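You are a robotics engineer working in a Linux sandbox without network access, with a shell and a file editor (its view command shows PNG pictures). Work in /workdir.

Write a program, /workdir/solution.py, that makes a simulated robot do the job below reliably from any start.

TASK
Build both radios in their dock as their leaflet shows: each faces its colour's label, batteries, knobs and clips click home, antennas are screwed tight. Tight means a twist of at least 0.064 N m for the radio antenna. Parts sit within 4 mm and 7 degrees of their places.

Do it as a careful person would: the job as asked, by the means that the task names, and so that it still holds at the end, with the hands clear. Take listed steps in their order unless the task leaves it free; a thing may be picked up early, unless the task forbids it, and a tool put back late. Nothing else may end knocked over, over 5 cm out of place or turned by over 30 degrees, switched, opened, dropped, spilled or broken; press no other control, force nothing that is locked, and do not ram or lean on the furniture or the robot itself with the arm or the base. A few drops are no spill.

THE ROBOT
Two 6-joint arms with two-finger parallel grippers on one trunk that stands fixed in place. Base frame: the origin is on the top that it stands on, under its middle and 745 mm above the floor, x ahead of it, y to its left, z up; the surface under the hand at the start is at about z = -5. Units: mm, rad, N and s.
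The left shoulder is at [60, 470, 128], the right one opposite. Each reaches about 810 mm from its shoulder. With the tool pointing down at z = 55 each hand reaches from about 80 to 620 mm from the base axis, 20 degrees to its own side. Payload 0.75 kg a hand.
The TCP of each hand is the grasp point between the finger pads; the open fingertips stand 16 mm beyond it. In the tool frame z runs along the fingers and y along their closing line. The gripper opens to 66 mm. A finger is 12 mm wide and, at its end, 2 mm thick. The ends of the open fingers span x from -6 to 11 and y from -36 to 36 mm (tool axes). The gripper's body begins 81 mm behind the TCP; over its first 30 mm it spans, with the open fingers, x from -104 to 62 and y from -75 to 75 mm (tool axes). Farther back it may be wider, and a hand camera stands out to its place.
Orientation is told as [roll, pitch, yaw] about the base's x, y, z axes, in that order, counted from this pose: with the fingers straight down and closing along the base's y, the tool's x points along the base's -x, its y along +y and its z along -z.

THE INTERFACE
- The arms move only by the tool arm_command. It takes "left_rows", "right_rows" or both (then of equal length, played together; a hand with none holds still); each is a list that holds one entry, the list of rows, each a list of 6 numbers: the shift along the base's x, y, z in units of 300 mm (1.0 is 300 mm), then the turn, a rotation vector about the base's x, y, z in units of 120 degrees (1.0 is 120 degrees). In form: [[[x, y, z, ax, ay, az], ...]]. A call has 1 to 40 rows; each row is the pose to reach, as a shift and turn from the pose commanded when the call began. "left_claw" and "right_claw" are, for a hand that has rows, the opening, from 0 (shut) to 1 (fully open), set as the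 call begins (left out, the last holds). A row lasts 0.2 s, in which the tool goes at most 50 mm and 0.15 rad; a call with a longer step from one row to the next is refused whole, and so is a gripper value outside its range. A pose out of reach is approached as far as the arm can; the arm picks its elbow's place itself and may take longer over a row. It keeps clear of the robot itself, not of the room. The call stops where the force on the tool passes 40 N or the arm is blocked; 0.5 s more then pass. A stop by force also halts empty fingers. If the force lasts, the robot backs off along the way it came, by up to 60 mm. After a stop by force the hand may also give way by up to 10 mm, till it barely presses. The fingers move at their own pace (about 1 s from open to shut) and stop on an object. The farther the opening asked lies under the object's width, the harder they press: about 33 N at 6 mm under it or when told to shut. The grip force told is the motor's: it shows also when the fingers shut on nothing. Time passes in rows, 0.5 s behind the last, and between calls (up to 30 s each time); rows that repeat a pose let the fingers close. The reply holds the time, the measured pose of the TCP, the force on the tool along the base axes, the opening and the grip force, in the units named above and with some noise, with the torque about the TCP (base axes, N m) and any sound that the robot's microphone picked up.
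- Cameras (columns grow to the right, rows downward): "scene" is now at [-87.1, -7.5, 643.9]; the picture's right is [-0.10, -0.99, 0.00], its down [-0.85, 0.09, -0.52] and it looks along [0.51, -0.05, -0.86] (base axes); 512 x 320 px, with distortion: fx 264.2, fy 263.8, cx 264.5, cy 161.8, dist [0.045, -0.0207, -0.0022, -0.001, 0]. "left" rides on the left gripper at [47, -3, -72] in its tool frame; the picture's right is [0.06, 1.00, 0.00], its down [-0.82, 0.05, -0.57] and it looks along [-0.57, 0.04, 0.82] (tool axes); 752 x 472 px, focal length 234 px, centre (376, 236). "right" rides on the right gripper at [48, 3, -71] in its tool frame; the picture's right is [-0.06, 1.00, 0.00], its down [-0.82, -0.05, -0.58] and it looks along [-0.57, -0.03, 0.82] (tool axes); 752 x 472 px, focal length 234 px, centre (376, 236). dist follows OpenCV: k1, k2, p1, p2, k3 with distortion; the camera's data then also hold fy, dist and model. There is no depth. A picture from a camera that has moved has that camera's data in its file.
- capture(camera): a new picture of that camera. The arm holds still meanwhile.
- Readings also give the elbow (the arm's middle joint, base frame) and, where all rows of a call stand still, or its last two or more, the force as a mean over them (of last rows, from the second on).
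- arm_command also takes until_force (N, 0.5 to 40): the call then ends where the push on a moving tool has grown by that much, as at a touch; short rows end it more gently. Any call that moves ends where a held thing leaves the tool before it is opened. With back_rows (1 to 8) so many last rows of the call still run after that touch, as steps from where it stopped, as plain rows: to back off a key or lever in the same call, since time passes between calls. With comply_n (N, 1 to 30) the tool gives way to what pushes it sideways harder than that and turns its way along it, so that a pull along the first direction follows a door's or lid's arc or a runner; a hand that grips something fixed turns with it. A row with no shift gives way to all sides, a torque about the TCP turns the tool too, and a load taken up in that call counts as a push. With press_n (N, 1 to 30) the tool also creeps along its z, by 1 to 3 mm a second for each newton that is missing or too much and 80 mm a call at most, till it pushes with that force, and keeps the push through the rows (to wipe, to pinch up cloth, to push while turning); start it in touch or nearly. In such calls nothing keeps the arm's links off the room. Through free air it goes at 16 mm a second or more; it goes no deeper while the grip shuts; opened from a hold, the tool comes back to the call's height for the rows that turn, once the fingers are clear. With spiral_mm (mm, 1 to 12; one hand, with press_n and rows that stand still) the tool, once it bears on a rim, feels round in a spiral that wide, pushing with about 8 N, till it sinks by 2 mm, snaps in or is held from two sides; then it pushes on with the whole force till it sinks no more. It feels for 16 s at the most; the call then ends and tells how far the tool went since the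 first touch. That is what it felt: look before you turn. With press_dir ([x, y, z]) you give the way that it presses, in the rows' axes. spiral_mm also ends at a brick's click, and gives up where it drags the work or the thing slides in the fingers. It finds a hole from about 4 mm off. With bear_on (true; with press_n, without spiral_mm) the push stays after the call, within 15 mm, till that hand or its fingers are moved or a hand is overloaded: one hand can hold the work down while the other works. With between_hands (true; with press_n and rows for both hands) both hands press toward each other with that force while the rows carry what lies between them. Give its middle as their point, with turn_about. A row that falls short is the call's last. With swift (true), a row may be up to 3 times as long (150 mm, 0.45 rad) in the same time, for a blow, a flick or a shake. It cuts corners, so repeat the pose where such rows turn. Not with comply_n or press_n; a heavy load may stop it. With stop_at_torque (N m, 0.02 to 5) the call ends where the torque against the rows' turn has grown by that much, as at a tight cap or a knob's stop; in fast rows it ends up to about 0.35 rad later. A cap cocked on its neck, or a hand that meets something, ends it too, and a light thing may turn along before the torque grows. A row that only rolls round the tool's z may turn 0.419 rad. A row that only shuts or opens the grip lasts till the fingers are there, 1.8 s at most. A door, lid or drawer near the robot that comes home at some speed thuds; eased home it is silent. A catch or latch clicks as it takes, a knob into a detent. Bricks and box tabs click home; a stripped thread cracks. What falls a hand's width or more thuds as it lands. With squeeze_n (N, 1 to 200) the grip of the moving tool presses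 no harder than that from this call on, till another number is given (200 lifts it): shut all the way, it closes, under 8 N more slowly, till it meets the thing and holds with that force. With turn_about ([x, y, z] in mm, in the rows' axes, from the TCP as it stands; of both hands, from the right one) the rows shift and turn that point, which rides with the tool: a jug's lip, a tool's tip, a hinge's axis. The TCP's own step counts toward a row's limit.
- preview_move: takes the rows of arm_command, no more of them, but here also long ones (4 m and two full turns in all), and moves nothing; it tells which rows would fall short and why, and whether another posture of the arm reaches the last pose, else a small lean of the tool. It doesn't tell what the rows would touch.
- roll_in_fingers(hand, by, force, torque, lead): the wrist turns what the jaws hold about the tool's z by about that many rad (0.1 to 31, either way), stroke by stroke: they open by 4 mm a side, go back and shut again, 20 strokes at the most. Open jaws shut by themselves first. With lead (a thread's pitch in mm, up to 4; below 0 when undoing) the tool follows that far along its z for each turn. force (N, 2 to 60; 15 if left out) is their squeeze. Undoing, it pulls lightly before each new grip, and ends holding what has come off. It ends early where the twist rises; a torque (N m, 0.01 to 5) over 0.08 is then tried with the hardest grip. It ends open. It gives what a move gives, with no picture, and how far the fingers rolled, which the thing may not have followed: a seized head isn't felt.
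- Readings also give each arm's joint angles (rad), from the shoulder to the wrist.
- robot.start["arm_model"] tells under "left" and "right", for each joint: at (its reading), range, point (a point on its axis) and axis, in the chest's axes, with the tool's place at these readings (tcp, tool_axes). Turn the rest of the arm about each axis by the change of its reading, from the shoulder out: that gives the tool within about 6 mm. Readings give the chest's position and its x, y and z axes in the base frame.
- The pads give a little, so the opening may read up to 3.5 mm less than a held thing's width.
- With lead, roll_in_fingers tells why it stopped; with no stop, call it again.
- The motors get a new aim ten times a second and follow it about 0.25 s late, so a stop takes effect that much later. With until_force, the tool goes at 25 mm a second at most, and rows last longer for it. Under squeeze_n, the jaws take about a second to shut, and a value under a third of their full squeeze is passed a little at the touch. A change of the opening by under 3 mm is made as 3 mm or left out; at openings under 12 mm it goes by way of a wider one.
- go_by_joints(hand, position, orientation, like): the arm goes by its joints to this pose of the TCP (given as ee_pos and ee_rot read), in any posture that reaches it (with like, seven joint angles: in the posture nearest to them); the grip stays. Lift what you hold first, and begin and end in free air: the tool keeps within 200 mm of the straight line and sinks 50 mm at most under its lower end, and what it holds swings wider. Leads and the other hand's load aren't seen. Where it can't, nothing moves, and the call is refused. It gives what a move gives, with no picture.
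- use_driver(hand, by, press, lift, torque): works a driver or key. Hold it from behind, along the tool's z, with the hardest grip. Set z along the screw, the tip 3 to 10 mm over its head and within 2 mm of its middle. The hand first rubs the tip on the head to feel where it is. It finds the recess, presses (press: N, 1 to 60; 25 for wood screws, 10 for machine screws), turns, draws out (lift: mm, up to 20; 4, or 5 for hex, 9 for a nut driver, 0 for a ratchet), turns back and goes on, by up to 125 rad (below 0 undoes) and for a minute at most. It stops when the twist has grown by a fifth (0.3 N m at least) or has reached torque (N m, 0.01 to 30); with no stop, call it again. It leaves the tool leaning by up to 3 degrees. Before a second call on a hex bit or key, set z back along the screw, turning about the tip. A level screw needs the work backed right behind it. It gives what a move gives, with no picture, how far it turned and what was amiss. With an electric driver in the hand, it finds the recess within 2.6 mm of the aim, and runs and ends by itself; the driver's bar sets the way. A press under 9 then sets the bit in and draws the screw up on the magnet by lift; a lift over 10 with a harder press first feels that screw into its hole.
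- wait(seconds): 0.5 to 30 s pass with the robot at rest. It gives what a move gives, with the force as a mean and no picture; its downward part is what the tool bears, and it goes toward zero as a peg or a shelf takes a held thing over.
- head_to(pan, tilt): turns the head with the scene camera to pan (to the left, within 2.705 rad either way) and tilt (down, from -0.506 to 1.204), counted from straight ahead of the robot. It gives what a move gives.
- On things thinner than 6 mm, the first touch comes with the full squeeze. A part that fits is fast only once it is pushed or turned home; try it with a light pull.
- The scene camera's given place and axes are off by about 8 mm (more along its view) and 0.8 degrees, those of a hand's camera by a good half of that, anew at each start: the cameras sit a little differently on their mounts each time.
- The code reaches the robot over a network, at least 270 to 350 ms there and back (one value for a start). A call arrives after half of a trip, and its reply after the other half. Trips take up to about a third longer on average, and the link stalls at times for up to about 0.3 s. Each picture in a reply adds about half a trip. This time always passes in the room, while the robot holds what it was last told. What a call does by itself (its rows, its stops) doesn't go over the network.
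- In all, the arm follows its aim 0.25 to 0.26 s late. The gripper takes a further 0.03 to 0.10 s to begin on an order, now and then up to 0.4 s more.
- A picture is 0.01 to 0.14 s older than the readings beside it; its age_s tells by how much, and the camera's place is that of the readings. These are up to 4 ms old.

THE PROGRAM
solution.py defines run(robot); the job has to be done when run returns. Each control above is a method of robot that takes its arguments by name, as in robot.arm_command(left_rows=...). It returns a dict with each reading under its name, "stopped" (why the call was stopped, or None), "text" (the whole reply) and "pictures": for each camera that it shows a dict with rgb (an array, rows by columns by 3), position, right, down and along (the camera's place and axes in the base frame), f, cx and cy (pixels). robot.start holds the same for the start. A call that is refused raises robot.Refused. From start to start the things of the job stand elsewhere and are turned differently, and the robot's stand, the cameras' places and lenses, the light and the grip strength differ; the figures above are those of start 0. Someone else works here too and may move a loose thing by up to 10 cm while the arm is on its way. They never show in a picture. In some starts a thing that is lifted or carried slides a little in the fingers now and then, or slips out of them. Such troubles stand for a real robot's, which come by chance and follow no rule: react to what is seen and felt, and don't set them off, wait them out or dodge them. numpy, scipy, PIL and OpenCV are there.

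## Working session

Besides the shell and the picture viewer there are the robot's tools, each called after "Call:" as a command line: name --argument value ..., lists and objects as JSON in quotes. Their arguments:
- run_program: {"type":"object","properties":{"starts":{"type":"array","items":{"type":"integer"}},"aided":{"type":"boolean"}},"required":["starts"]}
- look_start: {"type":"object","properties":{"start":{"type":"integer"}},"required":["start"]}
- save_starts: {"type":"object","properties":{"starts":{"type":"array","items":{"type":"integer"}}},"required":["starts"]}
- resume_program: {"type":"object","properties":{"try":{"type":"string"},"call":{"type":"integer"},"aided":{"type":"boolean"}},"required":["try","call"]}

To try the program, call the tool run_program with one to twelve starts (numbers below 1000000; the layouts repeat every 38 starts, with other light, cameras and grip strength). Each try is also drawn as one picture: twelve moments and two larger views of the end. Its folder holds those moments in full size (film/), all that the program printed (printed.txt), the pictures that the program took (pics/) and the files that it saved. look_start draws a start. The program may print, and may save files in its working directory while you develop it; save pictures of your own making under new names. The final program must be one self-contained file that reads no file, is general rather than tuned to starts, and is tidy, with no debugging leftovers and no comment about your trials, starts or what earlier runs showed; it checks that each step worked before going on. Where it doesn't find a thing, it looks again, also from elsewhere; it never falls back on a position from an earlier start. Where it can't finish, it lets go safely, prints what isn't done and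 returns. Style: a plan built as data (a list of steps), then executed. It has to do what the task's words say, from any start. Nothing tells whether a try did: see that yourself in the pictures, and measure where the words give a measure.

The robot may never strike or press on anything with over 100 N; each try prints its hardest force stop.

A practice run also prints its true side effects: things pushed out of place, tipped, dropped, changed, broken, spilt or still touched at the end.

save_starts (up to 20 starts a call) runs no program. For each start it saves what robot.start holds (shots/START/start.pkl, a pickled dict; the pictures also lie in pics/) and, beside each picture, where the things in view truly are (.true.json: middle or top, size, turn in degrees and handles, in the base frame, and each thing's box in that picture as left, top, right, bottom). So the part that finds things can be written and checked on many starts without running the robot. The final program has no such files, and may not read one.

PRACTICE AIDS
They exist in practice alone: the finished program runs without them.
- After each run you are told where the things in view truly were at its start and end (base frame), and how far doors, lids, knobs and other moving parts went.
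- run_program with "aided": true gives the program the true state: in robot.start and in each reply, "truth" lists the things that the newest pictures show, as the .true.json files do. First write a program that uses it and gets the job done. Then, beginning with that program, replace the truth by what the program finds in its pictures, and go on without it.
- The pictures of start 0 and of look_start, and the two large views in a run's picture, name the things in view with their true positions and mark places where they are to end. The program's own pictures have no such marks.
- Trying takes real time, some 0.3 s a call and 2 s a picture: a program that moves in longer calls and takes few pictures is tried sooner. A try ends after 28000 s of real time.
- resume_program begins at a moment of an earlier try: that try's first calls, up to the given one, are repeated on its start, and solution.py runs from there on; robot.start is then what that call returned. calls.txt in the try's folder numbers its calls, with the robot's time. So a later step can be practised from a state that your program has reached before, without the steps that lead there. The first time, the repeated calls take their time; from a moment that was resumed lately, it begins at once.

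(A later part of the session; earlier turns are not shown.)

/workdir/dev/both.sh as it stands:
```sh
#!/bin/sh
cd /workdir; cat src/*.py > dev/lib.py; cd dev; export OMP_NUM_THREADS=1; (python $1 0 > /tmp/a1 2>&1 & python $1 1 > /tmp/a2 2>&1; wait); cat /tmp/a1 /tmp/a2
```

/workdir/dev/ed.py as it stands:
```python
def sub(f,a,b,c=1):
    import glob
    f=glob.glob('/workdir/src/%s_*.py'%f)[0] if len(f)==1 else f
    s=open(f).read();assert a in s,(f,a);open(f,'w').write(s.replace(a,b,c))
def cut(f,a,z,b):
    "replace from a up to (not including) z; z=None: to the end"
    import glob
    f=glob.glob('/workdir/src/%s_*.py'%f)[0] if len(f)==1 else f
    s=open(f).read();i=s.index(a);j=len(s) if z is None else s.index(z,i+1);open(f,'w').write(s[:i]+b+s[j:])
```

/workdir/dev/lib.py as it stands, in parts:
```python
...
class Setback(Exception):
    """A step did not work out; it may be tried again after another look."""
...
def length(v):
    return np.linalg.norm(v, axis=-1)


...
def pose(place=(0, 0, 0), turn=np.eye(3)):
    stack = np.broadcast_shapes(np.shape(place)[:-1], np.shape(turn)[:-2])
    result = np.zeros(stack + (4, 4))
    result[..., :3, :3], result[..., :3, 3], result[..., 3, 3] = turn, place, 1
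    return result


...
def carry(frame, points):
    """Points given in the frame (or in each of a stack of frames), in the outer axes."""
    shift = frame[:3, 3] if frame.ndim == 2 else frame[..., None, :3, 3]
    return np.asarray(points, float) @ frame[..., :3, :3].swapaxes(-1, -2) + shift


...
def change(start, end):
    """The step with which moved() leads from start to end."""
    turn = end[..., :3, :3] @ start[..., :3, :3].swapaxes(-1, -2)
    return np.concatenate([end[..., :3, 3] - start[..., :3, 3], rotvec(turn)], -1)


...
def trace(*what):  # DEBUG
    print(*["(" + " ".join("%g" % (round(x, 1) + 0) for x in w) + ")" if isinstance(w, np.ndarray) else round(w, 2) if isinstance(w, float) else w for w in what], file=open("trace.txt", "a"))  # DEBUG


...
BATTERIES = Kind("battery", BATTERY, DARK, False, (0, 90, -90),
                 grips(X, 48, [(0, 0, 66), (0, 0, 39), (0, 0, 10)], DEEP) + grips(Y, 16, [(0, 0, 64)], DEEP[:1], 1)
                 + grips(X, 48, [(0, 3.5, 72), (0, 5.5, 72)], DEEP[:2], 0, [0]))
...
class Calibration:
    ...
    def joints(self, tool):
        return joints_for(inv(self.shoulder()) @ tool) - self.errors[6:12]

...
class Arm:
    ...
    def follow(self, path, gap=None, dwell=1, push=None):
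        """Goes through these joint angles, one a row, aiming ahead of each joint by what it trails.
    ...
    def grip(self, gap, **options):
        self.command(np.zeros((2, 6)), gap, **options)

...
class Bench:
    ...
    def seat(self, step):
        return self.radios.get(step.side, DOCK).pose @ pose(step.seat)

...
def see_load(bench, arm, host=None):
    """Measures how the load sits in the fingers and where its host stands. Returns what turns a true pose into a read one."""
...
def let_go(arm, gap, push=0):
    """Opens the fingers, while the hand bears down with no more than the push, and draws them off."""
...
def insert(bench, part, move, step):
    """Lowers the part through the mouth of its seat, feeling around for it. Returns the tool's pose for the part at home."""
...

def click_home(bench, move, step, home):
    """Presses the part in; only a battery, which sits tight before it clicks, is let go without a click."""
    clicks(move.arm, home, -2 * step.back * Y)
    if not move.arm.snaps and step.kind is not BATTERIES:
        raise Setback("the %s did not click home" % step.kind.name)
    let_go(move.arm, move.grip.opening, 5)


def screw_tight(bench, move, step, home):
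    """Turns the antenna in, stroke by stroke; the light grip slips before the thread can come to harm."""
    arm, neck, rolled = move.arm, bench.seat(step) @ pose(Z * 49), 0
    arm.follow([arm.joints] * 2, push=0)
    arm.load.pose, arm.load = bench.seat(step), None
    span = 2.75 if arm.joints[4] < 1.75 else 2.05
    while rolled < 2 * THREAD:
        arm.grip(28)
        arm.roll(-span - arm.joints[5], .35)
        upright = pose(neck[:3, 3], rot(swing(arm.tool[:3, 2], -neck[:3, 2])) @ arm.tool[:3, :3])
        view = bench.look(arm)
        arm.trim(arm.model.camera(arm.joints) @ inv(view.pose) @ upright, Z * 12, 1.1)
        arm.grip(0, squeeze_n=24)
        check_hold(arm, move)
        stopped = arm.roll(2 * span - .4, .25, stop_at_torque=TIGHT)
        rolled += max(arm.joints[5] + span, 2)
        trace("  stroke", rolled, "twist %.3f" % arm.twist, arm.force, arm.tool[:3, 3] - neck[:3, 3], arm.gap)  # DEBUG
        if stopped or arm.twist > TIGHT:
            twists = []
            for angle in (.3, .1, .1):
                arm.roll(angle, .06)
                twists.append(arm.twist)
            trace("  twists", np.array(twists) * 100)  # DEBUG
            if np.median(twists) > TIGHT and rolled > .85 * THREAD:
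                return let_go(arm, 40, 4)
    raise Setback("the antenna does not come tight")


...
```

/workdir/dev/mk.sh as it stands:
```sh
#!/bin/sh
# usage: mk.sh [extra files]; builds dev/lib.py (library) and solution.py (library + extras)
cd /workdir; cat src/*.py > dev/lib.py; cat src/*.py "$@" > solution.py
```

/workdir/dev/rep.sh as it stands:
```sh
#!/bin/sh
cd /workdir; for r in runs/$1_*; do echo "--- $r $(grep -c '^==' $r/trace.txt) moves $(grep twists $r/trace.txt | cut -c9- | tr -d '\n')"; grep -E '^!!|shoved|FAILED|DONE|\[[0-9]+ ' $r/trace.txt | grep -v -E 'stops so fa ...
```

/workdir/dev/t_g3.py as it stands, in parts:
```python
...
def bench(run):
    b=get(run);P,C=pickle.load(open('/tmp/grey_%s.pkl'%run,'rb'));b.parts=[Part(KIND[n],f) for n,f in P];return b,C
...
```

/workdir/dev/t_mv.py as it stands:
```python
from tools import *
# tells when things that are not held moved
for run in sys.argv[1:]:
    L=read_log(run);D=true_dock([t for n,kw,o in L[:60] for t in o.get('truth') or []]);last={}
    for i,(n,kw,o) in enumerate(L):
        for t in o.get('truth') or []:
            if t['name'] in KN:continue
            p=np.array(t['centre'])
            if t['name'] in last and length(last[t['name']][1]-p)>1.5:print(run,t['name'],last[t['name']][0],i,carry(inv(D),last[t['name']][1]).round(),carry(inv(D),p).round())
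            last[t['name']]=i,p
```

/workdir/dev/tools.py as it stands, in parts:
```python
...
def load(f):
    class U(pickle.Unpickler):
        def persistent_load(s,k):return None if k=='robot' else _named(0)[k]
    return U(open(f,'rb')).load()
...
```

```bash
cd /workdir && cat > /tmp/e.py <<'E'
import sys;sys.path.insert(0,'dev')
from ed import *
cut('i','def click_home(','def screw_tight','''def click_home(bench, move, step, home):
    """Presses the part in and lets it go; a knob or a clip that has not clicked yet has to be seen in its seat first."""
    arm = move.arm
    clicks(arm, home, -2 * step.back * Y)
    if not arm.snaps and step.kind is not BATTERIES:
        see_load(bench, arm, bench.radios[step.side])
        trace("  unclicked", arm.load.middle - carry(bench.seat(step), arm.load.shape.middle))  # DEBUG
        if length(arm.load.middle - carry(bench.seat(step), arm.load.shape.middle)) > 4.5:
            raise Setback("the %s missed its seat" % step.kind.name)
    let_go(arm, move.grip.opening, 5)


''')
E
python /tmp/e.py; cat dev/x1.py; cat > dev/x_weak.py <<'E'

_clicks = clicks
def clicks(arm, tool, bias, count=1):
    if arm.load and arm.load.kind is not BATTERIES:
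        arm.follow([arm.model.joints(pose(bias) @ tool)] * 4, push=8)
        trace("  weak press", arm.clicks, change(tool, arm.tool) * [1, 1, 1, 57, 57, 57], arm.force)
        return
    return _clicks(arm, tool, bias, count)
E
sh dev/mk.sh dev/x_aid.py dev/x_weak.py dev/x1.py; python -c "import solution"; rm -f runs/037*/state*.pkl
```

```text
def steps(b,k0):
    import time
    for k,step in list(enumerate(PLAN))[k0:]:
        trace('cpu',time.process_time());save(b,'state%d.pkl'%k);
        try:carry_out(b,step)
        except Setback as r:print('FAILED',k,r);trace('FAILED',k,str(r));break
    else:trace('DONE')
    for a in b.arms:b.withdraw(a)
def run(robot):
    robot=Rec(robot)
    try:
        if RESUME:steps(restore(robot,'/workdir/runs/%s/state%d.pkl'%RESUME),RESUME[1])
        else:b=Bench(robot,[s.kind for s in PLAN]);b.find_bearings();b.survey();steps(b,0)
    finally:
        import resource,time;trace('peak MB',resource.getrusage(0).ru_maxrss//1024,'cpu',time.process_time())
RESUME=None
```

Call:
run_program --starts '[51,63,44,45,46,47]' --aided true

```text
start 51: the program ran to its end; ended at 1637 s after 732 calls; force stops 0; side effects: none; picture: runs/038_start51/film.png
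truly, at the start (base frame, mm): yellow radio body middle [301.0, 148.0, 65.0], turned 74.0 degrees; blue radio body middle [234.0, -210.0, 65.0], turned -71.0 degrees; battery pack middle [190.0, 138.0, 14.0], turned 169.0 degrees; grey channel knob middle [314.0, 19.0, 13.0], turned -65.0 degrees; red volume knob middle [289.0, 264.0, 14.0], turned 148.0 degrees; belt clip middle [303.0, 322.0, 5.0], turned -17.0 degrees; radio antenna middle [226.0, 342.0, 48.0], turned -77.0 degrees; battery pack middle [337.0, -28.0, 14.0], turned -8.0 degrees; grey channel knob middle [412.0, -95.0, 7.0], turned 14.0 degrees; red volume knob middle [178.0, -338.0, 3.0], turned 115.0 degrees; belt clip middle [313.0, -274.0, 9.0], turned -38.0 degrees; radio antenna middle [383.0, -330.0, 48.0], turned -77.0 degrees; twin radio dock middle [236.0, -10.0, 27.0], turned -77.0 degrees; sauce pump leaflet middle [490.0, 281.0, 128.0], turned -77.0 degrees; white parts board middle [246.0, -7.0, 32.0], turned -77.0 degrees; radio leaflet middle [581.0, -191.0, 128.0], turned -78.0 degrees
truly, at the end (base frame, mm): yellow radio body middle [225.0, 40.0, 85.0], turned -78.0 degrees; blue radio body middle [248.0, -59.0, 85.0], turned -79.0 degrees; battery pack middle [235.0, 42.0, 91.0], turned -78.0 degrees; grey channel knob middle [216.0, 37.0, 147.0], turned 1.0 degrees; red volume knob middle [220.0, 19.0, 145.0], turned 82.0 degrees; belt clip middle [238.0, 42.0, 109.0], turned -77.0 degrees; radio antenna middle [212.0, 56.0, 179.0], turned -76.0 degrees; battery pack middle [258.0, -56.0, 91.0], turned -79.0 degrees; grey channel knob middle [239.0, -61.0, 147.0], turned 1.0 degrees; red volume knob middle [242.0, -79.0, 145.0], turned -126.0 degrees; belt clip middle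 [260.0, -56.0, 109.0], turned -79.0 degrees; radio antenna middle [235.0, -42.0, 179.0], turned 71.0 degrees; sauce pump leaflet middle [490.0, 281.0, 128.0], turned -77.0 degrees

start 63: the program ran to its end; ended at 1494 s after 684 calls; force stops 0; side effects: none; picture: runs/038_start63/film.png
truly, at the start (base frame, mm): yellow radio body middle [189.0, 207.0, 66.0], turned 41.0 degrees; blue radio body middle [162.0, -337.0, 62.0], turned 130.0 degrees; battery pack middle [356.0, 183.0, 13.0], turned 109.0 degrees; grey channel knob middle [121.0, -115.0, 4.0], turned -157.0 degrees; red volume knob middle [79.0, 237.0, 4.0], turned 92.0 degrees; belt clip middle [319.0, 245.0, 10.0], turned -6.0 degrees; radio antenna middle [259.0, 349.0, 49.0], turned -81.0 degrees; battery pack middle [358.0, 49.0, 15.0], turned -45.0 degrees; grey channel knob middle [130.0, 106.0, 14.0], turned 177.0 degrees; red volume knob middle [288.0, -367.0, 15.0], turned 50.0 degrees; belt clip middle [344.0, -41.0, 10.0], turned 174.0 degrees; radio antenna middle [368.0, -332.0, 49.0], turned -81.0 degrees; twin radio dock middle [244.0, -3.0, 28.0], turned -81.0 degrees; white parts board middle [254.0, -1.0, 33.0], turned -81.0 degrees; sauce pump leaflet middle [518.0, 269.0, 129.0], turned -81.0 degrees; radio leaflet middle [569.0, -221.0, 129.0], turned -74.0 degrees
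truly, at the end (base frame, mm): yellow radio body middle [236.0, 47.0, 86.0], turned -83.0 degrees; blue radio body middle [252.0, -52.0, 86.0], turned -83.0 degrees; battery pack middle [246.0, 48.0, 92.0], turned -83.0 degrees; grey channel knob middle [243.0, -54.0, 148.0], turned -152.0 degrees; red volume knob middle [230.0, 26.0, 145.0], turned 26.0 degrees; belt clip middle [249.0, 48.0, 110.0], turned -82.0 degrees; radio antenna middle [225.0, 64.0, 179.0], turned 83.0 degrees; battery pack middle [263.0, -51.0, 92.0], turned -83.0 degrees; grey channel knob middle [227.0, 44.0, 148.0], turned -5.0 degrees; red volume knob middle [245.0, -73.0, 145.0], turned -147.0 degrees; belt clip middle [265.0, -51.0, 110.0], turned -83.0 degrees; radio antenna middle [241.0, -35.0, 179.0], turned 38.0 degrees; sauce pump leaflet middle [518.0, 269.0, 129.0], turned -81.0 degrees; radio leaflet middle [569.0, -221.0, 129.0], turned -74.0 degrees

start 44: the program ran to its end; ended at 1611 s after 765 calls; force stops 0; side effects: none; picture: runs/038_start44/film.png
truly, at the start (base frame, mm): yellow radio body middle [189.0, 225.0, 68.0], turned -26.0 degrees; blue radio body middle [482.0, -258.0, 19.0], turned 6.0 degrees; battery pack middle [378.0, 359.0, 17.0], turned -38.0 degrees; grey channel knob middle [219.0, 369.0, 16.0], turned 173.0 degrees; red volume knob middle [279.0, 181.0, 17.0], turned -107.0 degrees; belt clip middle [418.0, 126.0, 6.0], turned 139.0 degrees; radio antenna middle [332.0, 367.0, 51.0], turned -85.0 degrees; battery pack middle [441.0, -43.0, 15.0], turned 90.0 degrees; grey channel knob middle [317.0, -338.0, 16.0], turned 162.0 degrees; red volume knob middle [292.0, -151.0, 17.0], turned -35.0 degrees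; belt clip middle [239.0, -282.0, 12.0], turned -82.0 degrees; radio antenna middle [398.0, -320.0, 51.0], turned -85.0 degrees; radio leaflet middle [619.0, -205.0, 132.0], turned -87.0 degrees; sauce pump leaflet middle [586.0, 271.0, 132.0], turned -85.0 degrees; twin radio dock middle [295.0, 17.0, 30.0], turned -85.0 degrees
truly, at the end (base frame, mm): yellow radio body middle [291.0, 67.0, 88.0], turned -87.0 degrees; blue radio body middle [300.0, -33.0, 88.0], turned -87.0 degrees; battery pack middle [301.0, 67.0, 94.0], turned -87.0 degrees; grey channel knob middle [282.0, 65.0, 150.0], turned -74.0 degrees; red volume knob middle [283.0, 47.0, 148.0], turned 74.0 degrees; belt clip middle [304.0, 68.0, 112.0], turned -85.0 degrees; radio antenna middle [280.0, 85.0, 182.0], turned -26.0 degrees; battery pack middle [312.0, -32.0, 94.0], turned -87.0 degrees; grey channel knob middle [291.0, -35.0, 150.0], turned -149.0 degrees; red volume knob middle [292.0, -53.0, 148.0], turned -36.0 degrees; belt clip middle [313.0, -32.0, 112.0], turned -86.0 degrees; radio antenna middle [290.0, -15.0, 182.0], turned 93.0 degrees; sauce pump leaflet middle [586.0, 271.0, 132.0], turned -85.0 degrees

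start 45: the program ran to its end; ended at 1763 s after 802 calls; force stops 0; side effects: none; picture: runs/038_start45/film.png
truly, at the start (base frame, mm): yellow radio body middle [385.0, 282.0, 14.0], turned -76.0 degrees; blue radio body middle [453.0, 40.0, 15.0], turned 126.0 degrees; battery pack middle [162.0, 164.0, 13.0], turned -153.0 degrees; grey channel knob middle [434.0, -86.0, 3.0], turned 31.0 degrees; red volume knob middle [109.0, 171.0, 14.0], turned -122.0 degrees; belt clip middle [98.0, 216.0, 9.0], turned 176.0 degrees; radio antenna middle [243.0, 353.0, 48.0], turned -76.0 degrees; battery pack middle [201.0, -166.0, 13.0], turned -123.0 degrees; grey channel knob middle [251.0, -206.0, 13.0], turned 2.0 degrees; red volume knob middle [450.0, -143.0, 3.0], turned 106.0 degrees; belt clip middle [278.0, -355.0, 9.0], turned 31.0 degrees; radio antenna middle [416.0, -315.0, 48.0], turned -76.0 degrees; sauce pump leaflet middle [529.0, 309.0, 128.0], turned -72.0 degrees; twin radio dock middle [262.0, 1.0, 26.0], turned -76.0 degrees; white parts board middle [271.0, 4.0, 31.0], turned -76.0 degrees; radio leaflet middle [612.0, -163.0, 128.0], turned -72.0 degrees
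truly, at the end (base frame, mm): yellow radio body middle [249.0, 50.0, 84.0], turned -76.0 degrees; blue radio body middle [274.0, -47.0, 84.0], turned -78.0 degrees; battery pack middle [260.0, 52.0, 90.0], turned -76.0 degrees; grey channel knob middle [241.0, 46.0, 147.0], turned 129.0 degrees; red volume knob middle [245.0, 28.0, 144.0], turned -127.0 degrees; belt clip middle [262.0, 53.0, 109.0], turned -77.0 degrees; radio antenna middle [236.0, 66.0, 178.0], turned -15.0 degrees; battery pack middle [284.0, -45.0, 90.0], turned -78.0 degrees; grey channel knob middle [266.0, -50.0, 147.0], turned -99.0 degrees; red volume knob middle [270.0, -68.0, 144.0], turned 131.0 degrees; belt clip middle [287.0, -45.0, 109.0], turned -78.0 degrees; radio antenna middle [261.0, -31.0, 178.0], turned -65.0 degrees; sauce pump leaflet middle [529.0, 309.0, 128.0], turned -72.0 degrees

start 46: the program ran to its end; ended at 1609 s after 749 calls; force stops 0; side effects: none; picture: runs/038_start46/film.png
truly, at the start (base frame, mm): yellow radio body middle [423.0, -69.0, 65.0], turned -127.0 degrees; blue radio body middle [236.0, -212.0, 65.0], turned -28.0 degrees; battery pack middle [224.0, 309.0, 14.0], turned -124.0 degrees; grey channel knob middle [261.0, 354.0, 13.0], turned -102.0 degrees; red volume knob middle [371.0, 283.0, 15.0], turned -42.0 degrees; belt clip middle [240.0, 176.0, 8.0], turned 98.0 degrees; radio antenna middle [410.0, 360.0, 49.0], turned -93.0 degrees; battery pack middle [304.0, -168.0, 14.0], turned 83.0 degrees; grey channel knob middle [206.0, -140.0, 13.0], turned -112.0 degrees; red volume knob middle [232.0, -278.0, 15.0], turned -17.0 degrees; belt clip middle [422.0, -193.0, 4.0], turned 78.0 degrees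; radio antenna middle [371.0, -329.0, 49.0], turned -93.0 degrees; twin radio dock middle [321.0, 20.0, 27.0], turned -93.0 degrees; white parts board middle [331.0, 19.0, 32.0], turned -93.0 degrees; sauce pump leaflet middle [647.0, 227.0, 129.0], turned -93.0 degrees; radio leaflet middle [585.0, -258.0, 129.0], turned -92.0 degrees
truly, at the end (base frame, mm): yellow radio body middle [323.0, 69.0, 85.0], turned -95.0 degrees; blue radio body middle [318.0, -30.0, 85.0], turned -95.0 degrees; battery pack middle [333.0, 68.0, 91.0], turned -95.0 degrees; grey channel knob middle [314.0, 69.0, 147.0], turned 12.0 degrees; red volume knob middle [313.0, 50.0, 145.0], turned -157.0 degrees; belt clip middle [337.0, 68.0, 110.0], turned -94.0 degrees; radio antenna middle [316.0, 89.0, 179.0], turned -21.0 degrees; battery pack middle [328.0, -31.0, 91.0], turned 85.0 degrees; grey channel knob middle [309.0, -30.0, 147.0], turned -106.0 degrees; red volume knob middle [307.0, -49.0, 145.0], turned 71.0 degrees; belt clip middle [331.0, -31.0, 110.0], turned -95.0 degrees; radio antenna middle [311.0, -11.0, 179.0], turned -171.0 degrees; radio leaflet middle [585.0, -258.0, 129.0], turned -92.0 degrees

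start 47: the program ran to its end; ended at 1412 s after 645 calls; force stops 0; side effects: none; picture: runs/038_start47/film.png
truly, at the start (base frame, mm): yellow radio body middle [246.0, 202.0, 65.0], turned 141.0 degrees; blue radio body middle [301.0, -140.0, 65.0], turned -107.0 degrees; battery pack middle [193.0, 400.0, 13.0], turned 127.0 degrees; grey channel knob middle [356.0, -130.0, 14.0], turned -176.0 degrees; red volume knob middle [391.0, 21.0, 15.0], turned -64.0 degrees; belt clip middle [262.0, 298.0, 10.0], turned 93.0 degrees; radio antenna middle [320.0, 369.0, 49.0], turned -85.0 degrees; battery pack middle [233.0, -269.0, 14.0], turned 151.0 degrees; grey channel knob middle [399.0, -13.0, 14.0], turned 171.0 degrees; red volume knob middle [403.0, -234.0, 15.0], turned -65.0 degrees; belt clip middle [329.0, -293.0, 10.0], turned 20.0 degrees; radio antenna middle [376.0, -319.0, 49.0], turned -85.0 degrees; twin radio dock middle [279.0, 19.0, 27.0], turned -85.0 degrees; white parts board middle [289.0, 20.0, 32.0], turned -85.0 degrees; radio leaflet middle [566.0, -192.0, 129.0], turned -90.0 degrees; sauce pump leaflet middle [573.0, 269.0, 129.0], turned -85.0 degrees
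truly, at the end (base frame, mm): yellow radio body middle [274.0, 68.0, 85.0], turned -85.0 degrees; blue radio body middle [282.0, -32.0, 85.0], turned -86.0 degrees; battery pack middle [285.0, 69.0, 91.0], turned -85.0 degrees; grey channel knob middle [273.0, -33.0, 147.0], turned 113.0 degrees; red volume knob middle [267.0, 48.0, 145.0], turned -156.0 degrees; belt clip middle [287.0, 69.0, 110.0], turned -85.0 degrees; radio antenna middle [263.0, 86.0, 179.0], turned -24.0 degrees; battery pack middle [293.0, -31.0, 91.0], turned -86.0 degrees; grey channel knob middle [265.0, 66.0, 147.0], turned -15.0 degrees; red volume knob middle [274.0, -52.0, 145.0], turned -140.0 degrees; belt clip middle [295.0, -31.0, 110.0], turned -86.0 degrees; radio antenna middle [272.0, -13.0, 179.0], turned -55.0 degrees; sauce pump leaflet middle [573.0, 269.0, 129.0], turned -85.0 degrees
```

```bash
cd /workdir; sh dev/rep.sh 038; for r in runs/038*; do echo $r; grep "^== .*last\|weak press\|unclicked\|pressed\|heard\|^!" $r/trace.txt | sed -n '/grey knob/,/antenna/p' | awk '/^==/{printf "\n%s %s %s: ",$2,$3,$4;next} /weak/{printf "w%s ",$3;next} /unclicked/{printf "%s %s %s ",$2,$3,$4;next} /pressed/{printf "%s:%s ",$2,$3;next} /heard/{printf "%s ",$4;next} {printf "%s ",$0}'; echo; done
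```

```text
--- runs/038_start44 24 moves  (11 3.6 5.2) (6.1 9 4.5) (7.5 1.1 6.1) (4.2 1.3 2.6) (7.7 17 14.2) (12.2 13.2 15.1)
  [662 arm_command] stopped in row 19 (left hand): the held thing left the tool; the commanded pose is now the
  [664 arm_command] stopped in row 4 (left hand): the held thing left the tool; the commanded pose is now the 
  [682 arm_command] stopped in row 5 (left hand): the held thing left the tool; the commanded pose is now the 
  [683 arm_command] stopped in row 6 (left hand): the held thing left the tool; the commanded pose is now the 
  [695 arm_command] stopped in row 5 (left hand): the held thing left the tool; the commanded pose is now the 
  [696 arm_command] stopped in row 5 (left hand): the held thing left the tool; the commanded pose is now the 
DONE
--- runs/038_start45 28 moves  (-2 1 3) (8.2 6.7 -2.4) (4.9 7.6 -2.7) (9.7 5.1 10.9) (7.3 11.4 14.4)
  [72 arm_command] stopped in row 13 (left hand): the held thing left the tool; the commanded pose is now the 
!! the red knob lies the other way round
  [698 arm_command] stopped in row 19 (left hand): the held thing left the tool; the commanded pose is now the
  [699 arm_command] stopped in row 8 (left hand): the held thing left the tool; the commanded pose is now the 
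  [729 arm_command] stopped in row 6 (left hand): the held thing left the tool; the commanded pose is now the 
DONE
--- runs/038_start46 23 moves  (3.7 2 0.7) (12.4 19.8 12.1) (12.6 13.1 18.9)
  [668 arm_command] stopped in row 7 (left hand): the held thing left the tool; the commanded pose is now the 
DONE
--- runs/038_start47 21 moves  (5.8 12.3 10.7) (12.8 17.3 14.1)
!! the battery has turned in the fingers
DONE
--- runs/038_start51 27 moves  (6.4 13.8 15.5) (9.2 12.5 12.1)
!! the battery is not where it was
!! the red knob lies the other way round
DONE
--- runs/038_start63 22 moves  (16.9 16 17) (15.7 15 17.4)
DONE
038_start45 radio leaflet 138 139 [248. 298. 122.] [250. 299. 122.]
runs/038_start44

grey knob -1: w0 (0.7 -0.4 0.9) 12:0 snap 20:1 
grey knob 1: w0 (1 0.1 1.5) 12:0 20:0 snap 28:1 
red knob -1: w0 (-0.9 -0.3 2) 12:0 snap 20:1 
red knob 1: w0 (0.1 -0.4 0.2) 12:0 snap 20:1 
clip -1 left: w0 (-0.6 -0.3 1.7) 12:0 snap 20:1 
clip 1 right: w0 (0.5 -0.3 1.3) 12:0 snap 20:1 
antenna -1 left: 
runs/038_start45

grey knob -1: w0 (0.4 0.2 1.9) 12:0 20:0 snap 28:1 
grey knob 1: w0 (1.2 -0.4 0.2) 12:0 snap 20:1 
red knob -1: w0 (-0.2 0.1 1.3) 12:0 snap 20:1 
red knob 1: ! the red knob lies the other way round !! the red knob lies the other way round 
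red knob 1: w0 (-0.7 0.3 1) 12:0 snap 20:1 
clip -1 left: w0 (-0.8 1 1) 12:0 snap 20:1 
clip 1 right: w0 (0 -0.1 1.8) 12:0 20:0 snap 28:1 
antenna -1 left: 
runs/038_start46

grey knob -1: w0 (0.6 -0.5 1.8) snap 12:1 
grey knob 1: w0 (1.6 0.4 -0.8) 12:0 snap 20:1 
red knob -1: w0 (-0.1 0 2) 12:0 20:0 snap 28:1 
red knob 1: w0 (-0.2 0 0.5) 12:0 snap 20:1 
clip -1 left: w0 (1.9 -0.8 1.2) 12:0 snap 20:1 
clip 1 right: w0 (0.4 0.5 1) 12:0 snap 20:1 
antenna -1 left: 
runs/038_start47

grey knob -1: w0 (0.7 -0.3 0.6) 12:0 20:0 snap 28:1 
grey knob 1: w0 (0.8 0.3 0.9) 12:0 snap 20:1 
red knob -1: w0 (0.3 0 1.1) 12:0 20:0 snap 28:1 
red knob 1: w0 (0.3 0 0.7) 12:0 20:0 snap 28:1 
clip -1 left: w0 (-0.5 0.7 1.4) 12:0 20:0 snap 28:1 
clip 1 right: w0 (0.5 0.2 1.8) 12:0 20:0 snap 28:1 
antenna -1 left: 
runs/038_start51

grey knob -1: w0 (1.2 -0.2 1.2) 12:0 snap 20:1 
grey knob 1: w0 (0.7 -0.1 1.5) 12:0 snap 20:1 
red knob -1: w0 (0.4 0.2 2.2) 12:0 20:0 snap 28:1 
red knob 1: ! the red knob lies the other way round !! the red knob lies the other way round 
red knob 1: w0 (-0.3 -0.1 1.3) snap 12:1 
clip -1 left: w0 (-0.5 0.4 1.3) 12:0 snap 20:1 
clip 1 right: w0 (0 0.6 1.3) 12:0 snap 20:1 
antenna -1 left: 
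runs/038_start63

grey knob -1: w0 (0.6 -0.3 0.6) 12:0 20:0 28:0 snap 30:1 
grey knob 1: w0 (0 0.2 -0.1) snap 12:1 
red knob -1: w0 (0.7 0.1 0) 12:0 snap 20:1 
red knob 1: w0 (-0.5 0.5 2) 12:0 20:0 snap 28:1 
clip -1 left: w0 (-0.6 0.6 0.8) 12:0 20:0 snap 28:1 
clip 1 right: w0 (-0.5 0.5 2.5) 12:0 snap 20:1 
antenna -1 left: 
```

```bash
cd /workdir && cat dev/t_ant.py; R="037 038" sh dev/both.sh t_ant.py; sed -n '/== antenna -1/,/== antenna 1/p' runs/038_start44/trace.txt | cut -c1-150;  sed -n '/== antenna -1/,/== antenna 1/p' runs/038_start45/trace.txt | cut -c1-150
```

```text
from t_mkb import *
for run in ALL[int(sys.argv[1])::2]:
    if 'stroke' not in open(f'/workdir/runs/{run}/trace.txt').read():continue
    seq={};cur=None;last=None
    for n,kw,o in stream(run):
        if n=='capture':
            last=o
            for t in o.get('truth') or []:
                if 'antenna' in t['name'] and 168<t['centre'][2]<190 and abs(t['tilt'])<3:
                    k=[k for k in seq if length(np.subtract(k,t['centre'][:2]))<8] or [tuple(t['centre'][:2])]
                    seq.setdefault(k[0],[]).append((t['yaw'],t['centre'][2]))
    o=[]
    for k,v in seq.items():
        y=np.array([a for a,_ in v]);d=(-np.diff(y)+40)%360-40;d=d[np.abs(d)>1.5]
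        if len(d)>2:o.append('%s=%d'%(' '.join('%d'%x for x in d),d.sum()))
    print(run,' | '.join(o),flush=True)
037_start38 292 294 292 205=1083 | 292 291 292 207=1082
037_start40 292 293 293 205=1083 | 289 291 291 211=1082
037_start42 291 292 292 205=1080 | 293 295 295 213=1096
037_start62 290 289 292 208=1079 | 293 293 293 201=1080
038_start44 292 292 292 197 10 -2 3=1084 | 291 293 292 206=1082
038_start46 292 287 292 209 2=1082 | 296 295 294 198=1083
038_start51 291 293 292 221=1097 | 290 290 292 209=1081
037_start39 292 291 292 207=1082 | 292 293 290 206=1081
037_start41 292 292 291 207=1082 | 292 290 290 208 2=1082
037_start51 295 298 291 198=1082 | 293 291 291 206=1081
037_start63 291 291 290 210=1082 | 291 291 291 209=1082
038_start45 291 292 291 206=1080 | 293 291 291 206=1081
038_start47 292 290 290 208=1080 | 291 292 292 206=1081
038_start63 292 293 293 204=1082 | 287 291 292 222=1092
== antenna -1 left 1.1 last (0 0 1) lean [1, 1] (15, 27, 0.0) 
  #616 antenna 0.87 true (-345.3 70.4 0) err (-0.3 -0.4 0.1) tilt 0/1
  confirm 0.93 47.21 
  gripped 13.7 (-0.6 0 0.8 0 0.1 0)
  #623 antenna 0.87 moved (-0.2 -0.1 0.5 0.9 -2.5 0) true (-70.4 -10.7 163.1) err (0.9 -0.6 -2.2) tilt 3/4
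  #623 yellow body 0.70 true (-50.9 -0.4 20.5) err (-0.4 -0.5 -0.4) tilt 0/1
  post at (-5.8 0.3 6.4)
  #629 antenna 0.89 moved (-0.1 0 0.1 -0.2 0 0) true (-68.2 -9 151) err (0.6 -0.9 -2.1) tilt 1/1
  #629 yellow body 0.67 true (-50.9 -0.3 20.5) err (-0.4 -0.5 -0.4) tilt 0/1
trim 4 (0.6 0.2 -1) (0.3 0 0.4)
  entered (0.4 0.4 -3.5) (3.5 -4.2 7.5)
  lowered (0.6 0.2 1.6 0.1 -0.1 0.2) (1 -1.5 7.3) 4.63
  stroke 5.07 twist 0.026 (-1.2 1.5 0) (0.2 0.3 1.2) 13.7
  stroke 10.17 twist 0.015 (-1 3.4 0.5) (-2.2 0.2 -0.6) 13.7
  stroke 15.27 twist -0.006 (0.2 2 0.2) (-1.7 1 0.3) 13.7
  [662 arm_command] stopped in row 19 (left hand): the held thing left the tool; the commanded pose is now the measured one
  stroke 19.75 twist -0.007 (0.5 -0.2 0.2) (-1.2 2.5 1.8) 2.2
  [664 arm_command] stopped in row 4 (left hand): the held thing left the tool; the commanded pose is now the measured one
  twists (11 3.6 5.2)
  [672 arm_command] stopped in row 3 (left hand): the torque grew by the amount asked; the commanded pose is now the measured one
  stroke 21.75 twist -0.102 (-1.1 3.7 -1) (0.2 0.3 0.7) 13.7
  twists (6.1 9 4.5)
  [682 arm_command] stopped in row 5 (left hand): the held thing left the tool; the commanded pose is now the measured one
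  stroke 23.75 twist 0.036 (-2 2.1 0.3) (0.9 -2.1 2.1) 2.2
  [683 arm_command] stopped in row 6 (left hand): the held thing left the tool; the commanded pose is now the measured one
  twists (7.5 1.1 6.1)
trim 5 (0.8 0.2 0.3) (-0.2 -0.3 -0.6)
  [695 arm_command] stopped in row 5 (left hand): the held thing left the tool; the commanded pose is now the measured one
  stroke 25.75 twist 0.010 (-1.7 1.2 0.6) (2.1 -3.3 0.1) 2.2
  [696 arm_command] stopped in row 5 (left hand): the held thing left the tool; the commanded pose is now the measured one
  twists (4.2 1.3 2.6)
  [704 arm_command] stopped in row 3 (left hand): the torque grew by the amount asked; the commanded pose is now the measured one
  stroke 27.75 twist -0.156 (-1.5 1.1 1.2) (-1.2 0.2 -0.8) 13.7
  twists (7.7 17 14.2)
  #711 antenna 0.95 true (-70 -8.2 131) err (1 -0.8 -0.5) tilt 0/1
cpu 120.4
saved state11.pkl at call 711
== antenna 1 right 1.14 last (0 0 1) lean [0, 1] (15, 27, 0.0) 
== antenna -1 left 1.12 last (0 0 1) lean [1, 1] (15, 27, 0.0) 
  #653 antenna 0.83 true (-345.3 70.6 0) err (-0.3 -0.1 -0.2) tilt 0/1
  confirm 0.9 46.38 
  gripped 13.4 (-0.1 0 0.8 -0.1 0.1 0)
  #660 antenna 0.90 moved (0.3 0 -1 -0.1 -1.3 0) true (-71.2 -7.4 167) err (1 -0.5 -1.1) tilt 1/2
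  #660 yellow body 0.76 true (-50.2 0.8 19.5) err (0 0.5 0.5) tilt 0/1
  post at (-4.3 1 6.8)
  #666 antenna 0.84 moved (0.1 0 -0.1 0 -0.1 0) true (-69.6 -7.5 146) err (1.8 -0.6 -0.8) tilt 0/1
  #666 yellow body 0.76 true (-50.2 1.1 19.5) err (-0.2 0.5 0.5) tilt 0/1
  entered (1.7 1.5 -2) (2.6 -3.2 8.9)
  entered (2.4 1.1 -2.1) (0.9 -2.2 13.5)
  entered (0.5 0.4 -5.4) (0.9 -0.5 2.2)
  lowered (0.4 0.5 2.5 0 -0.1 -0.1) (1.5 -3.5 10.4) 4.4
  stroke 5.08 twist 0.056 (-1.7 2.8 0.3) (0.5 0.2 0.8) 13.6
  stroke 10.18 twist 0.023 (0.8 -1.7 0.4) (-0.9 1.1 -0.1) 13.9
  stroke 15.28 twist 0.003 (0.5 -1.5 0) (0.5 0.2 0.4) 13.9
  [698 arm_command] stopped in row 19 (left hand): the held thing left the tool; the commanded pose is now the measured one
  stroke 19.82 twist -0.051 (1.2 0.3 -0.1) (1.7 2.6 0.4) 2.9
  [699 arm_command] stopped in row 8 (left hand): the held thing left the tool; the commanded pose is now the measured one
  twists (-2 1 3)
  [707 arm_command] stopped in row 3 (left hand): the torque grew by the amount asked; the commanded pose is now the measured one
  stroke 21.82 twist -0.054 (-0.1 0.2 -0.9) (0.9 -2.2 0.8) 13.0
  twists (8.2 6.7 -2.4)
  [715 arm_command] stopped in row 3 (left hand): the torque grew by the amount asked; the commanded pose is now the measured one
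  stroke 23.82 twist -0.041 (-2.3 2.9 0) (0.5 -2.2 -0.4) 12.8
  twists (4.9 7.6 -2.7)
trim 5 (-0.8 -0.2 0.9) (-0.5 -0.3 -0.4)
  [729 arm_command] stopped in row 6 (left hand): the held thing left the tool; the commanded pose is now the measured one
  stroke 25.82 twist 0.028 (-0.3 2.1 1.4) (-0.3 -1.6 -0.3) 1.5
  twists (9.7 5.1 10.9)
  #736 antenna 0.91 true (-69 -8.1 130) err (0.3 -1.4 0.1) tilt 0/1
cpu 126.62
saved state11.pkl at call 736
== antenna 1 right 1.16 last (0 0 1) lean [1, 1] (15, 27, 0.0) 
```

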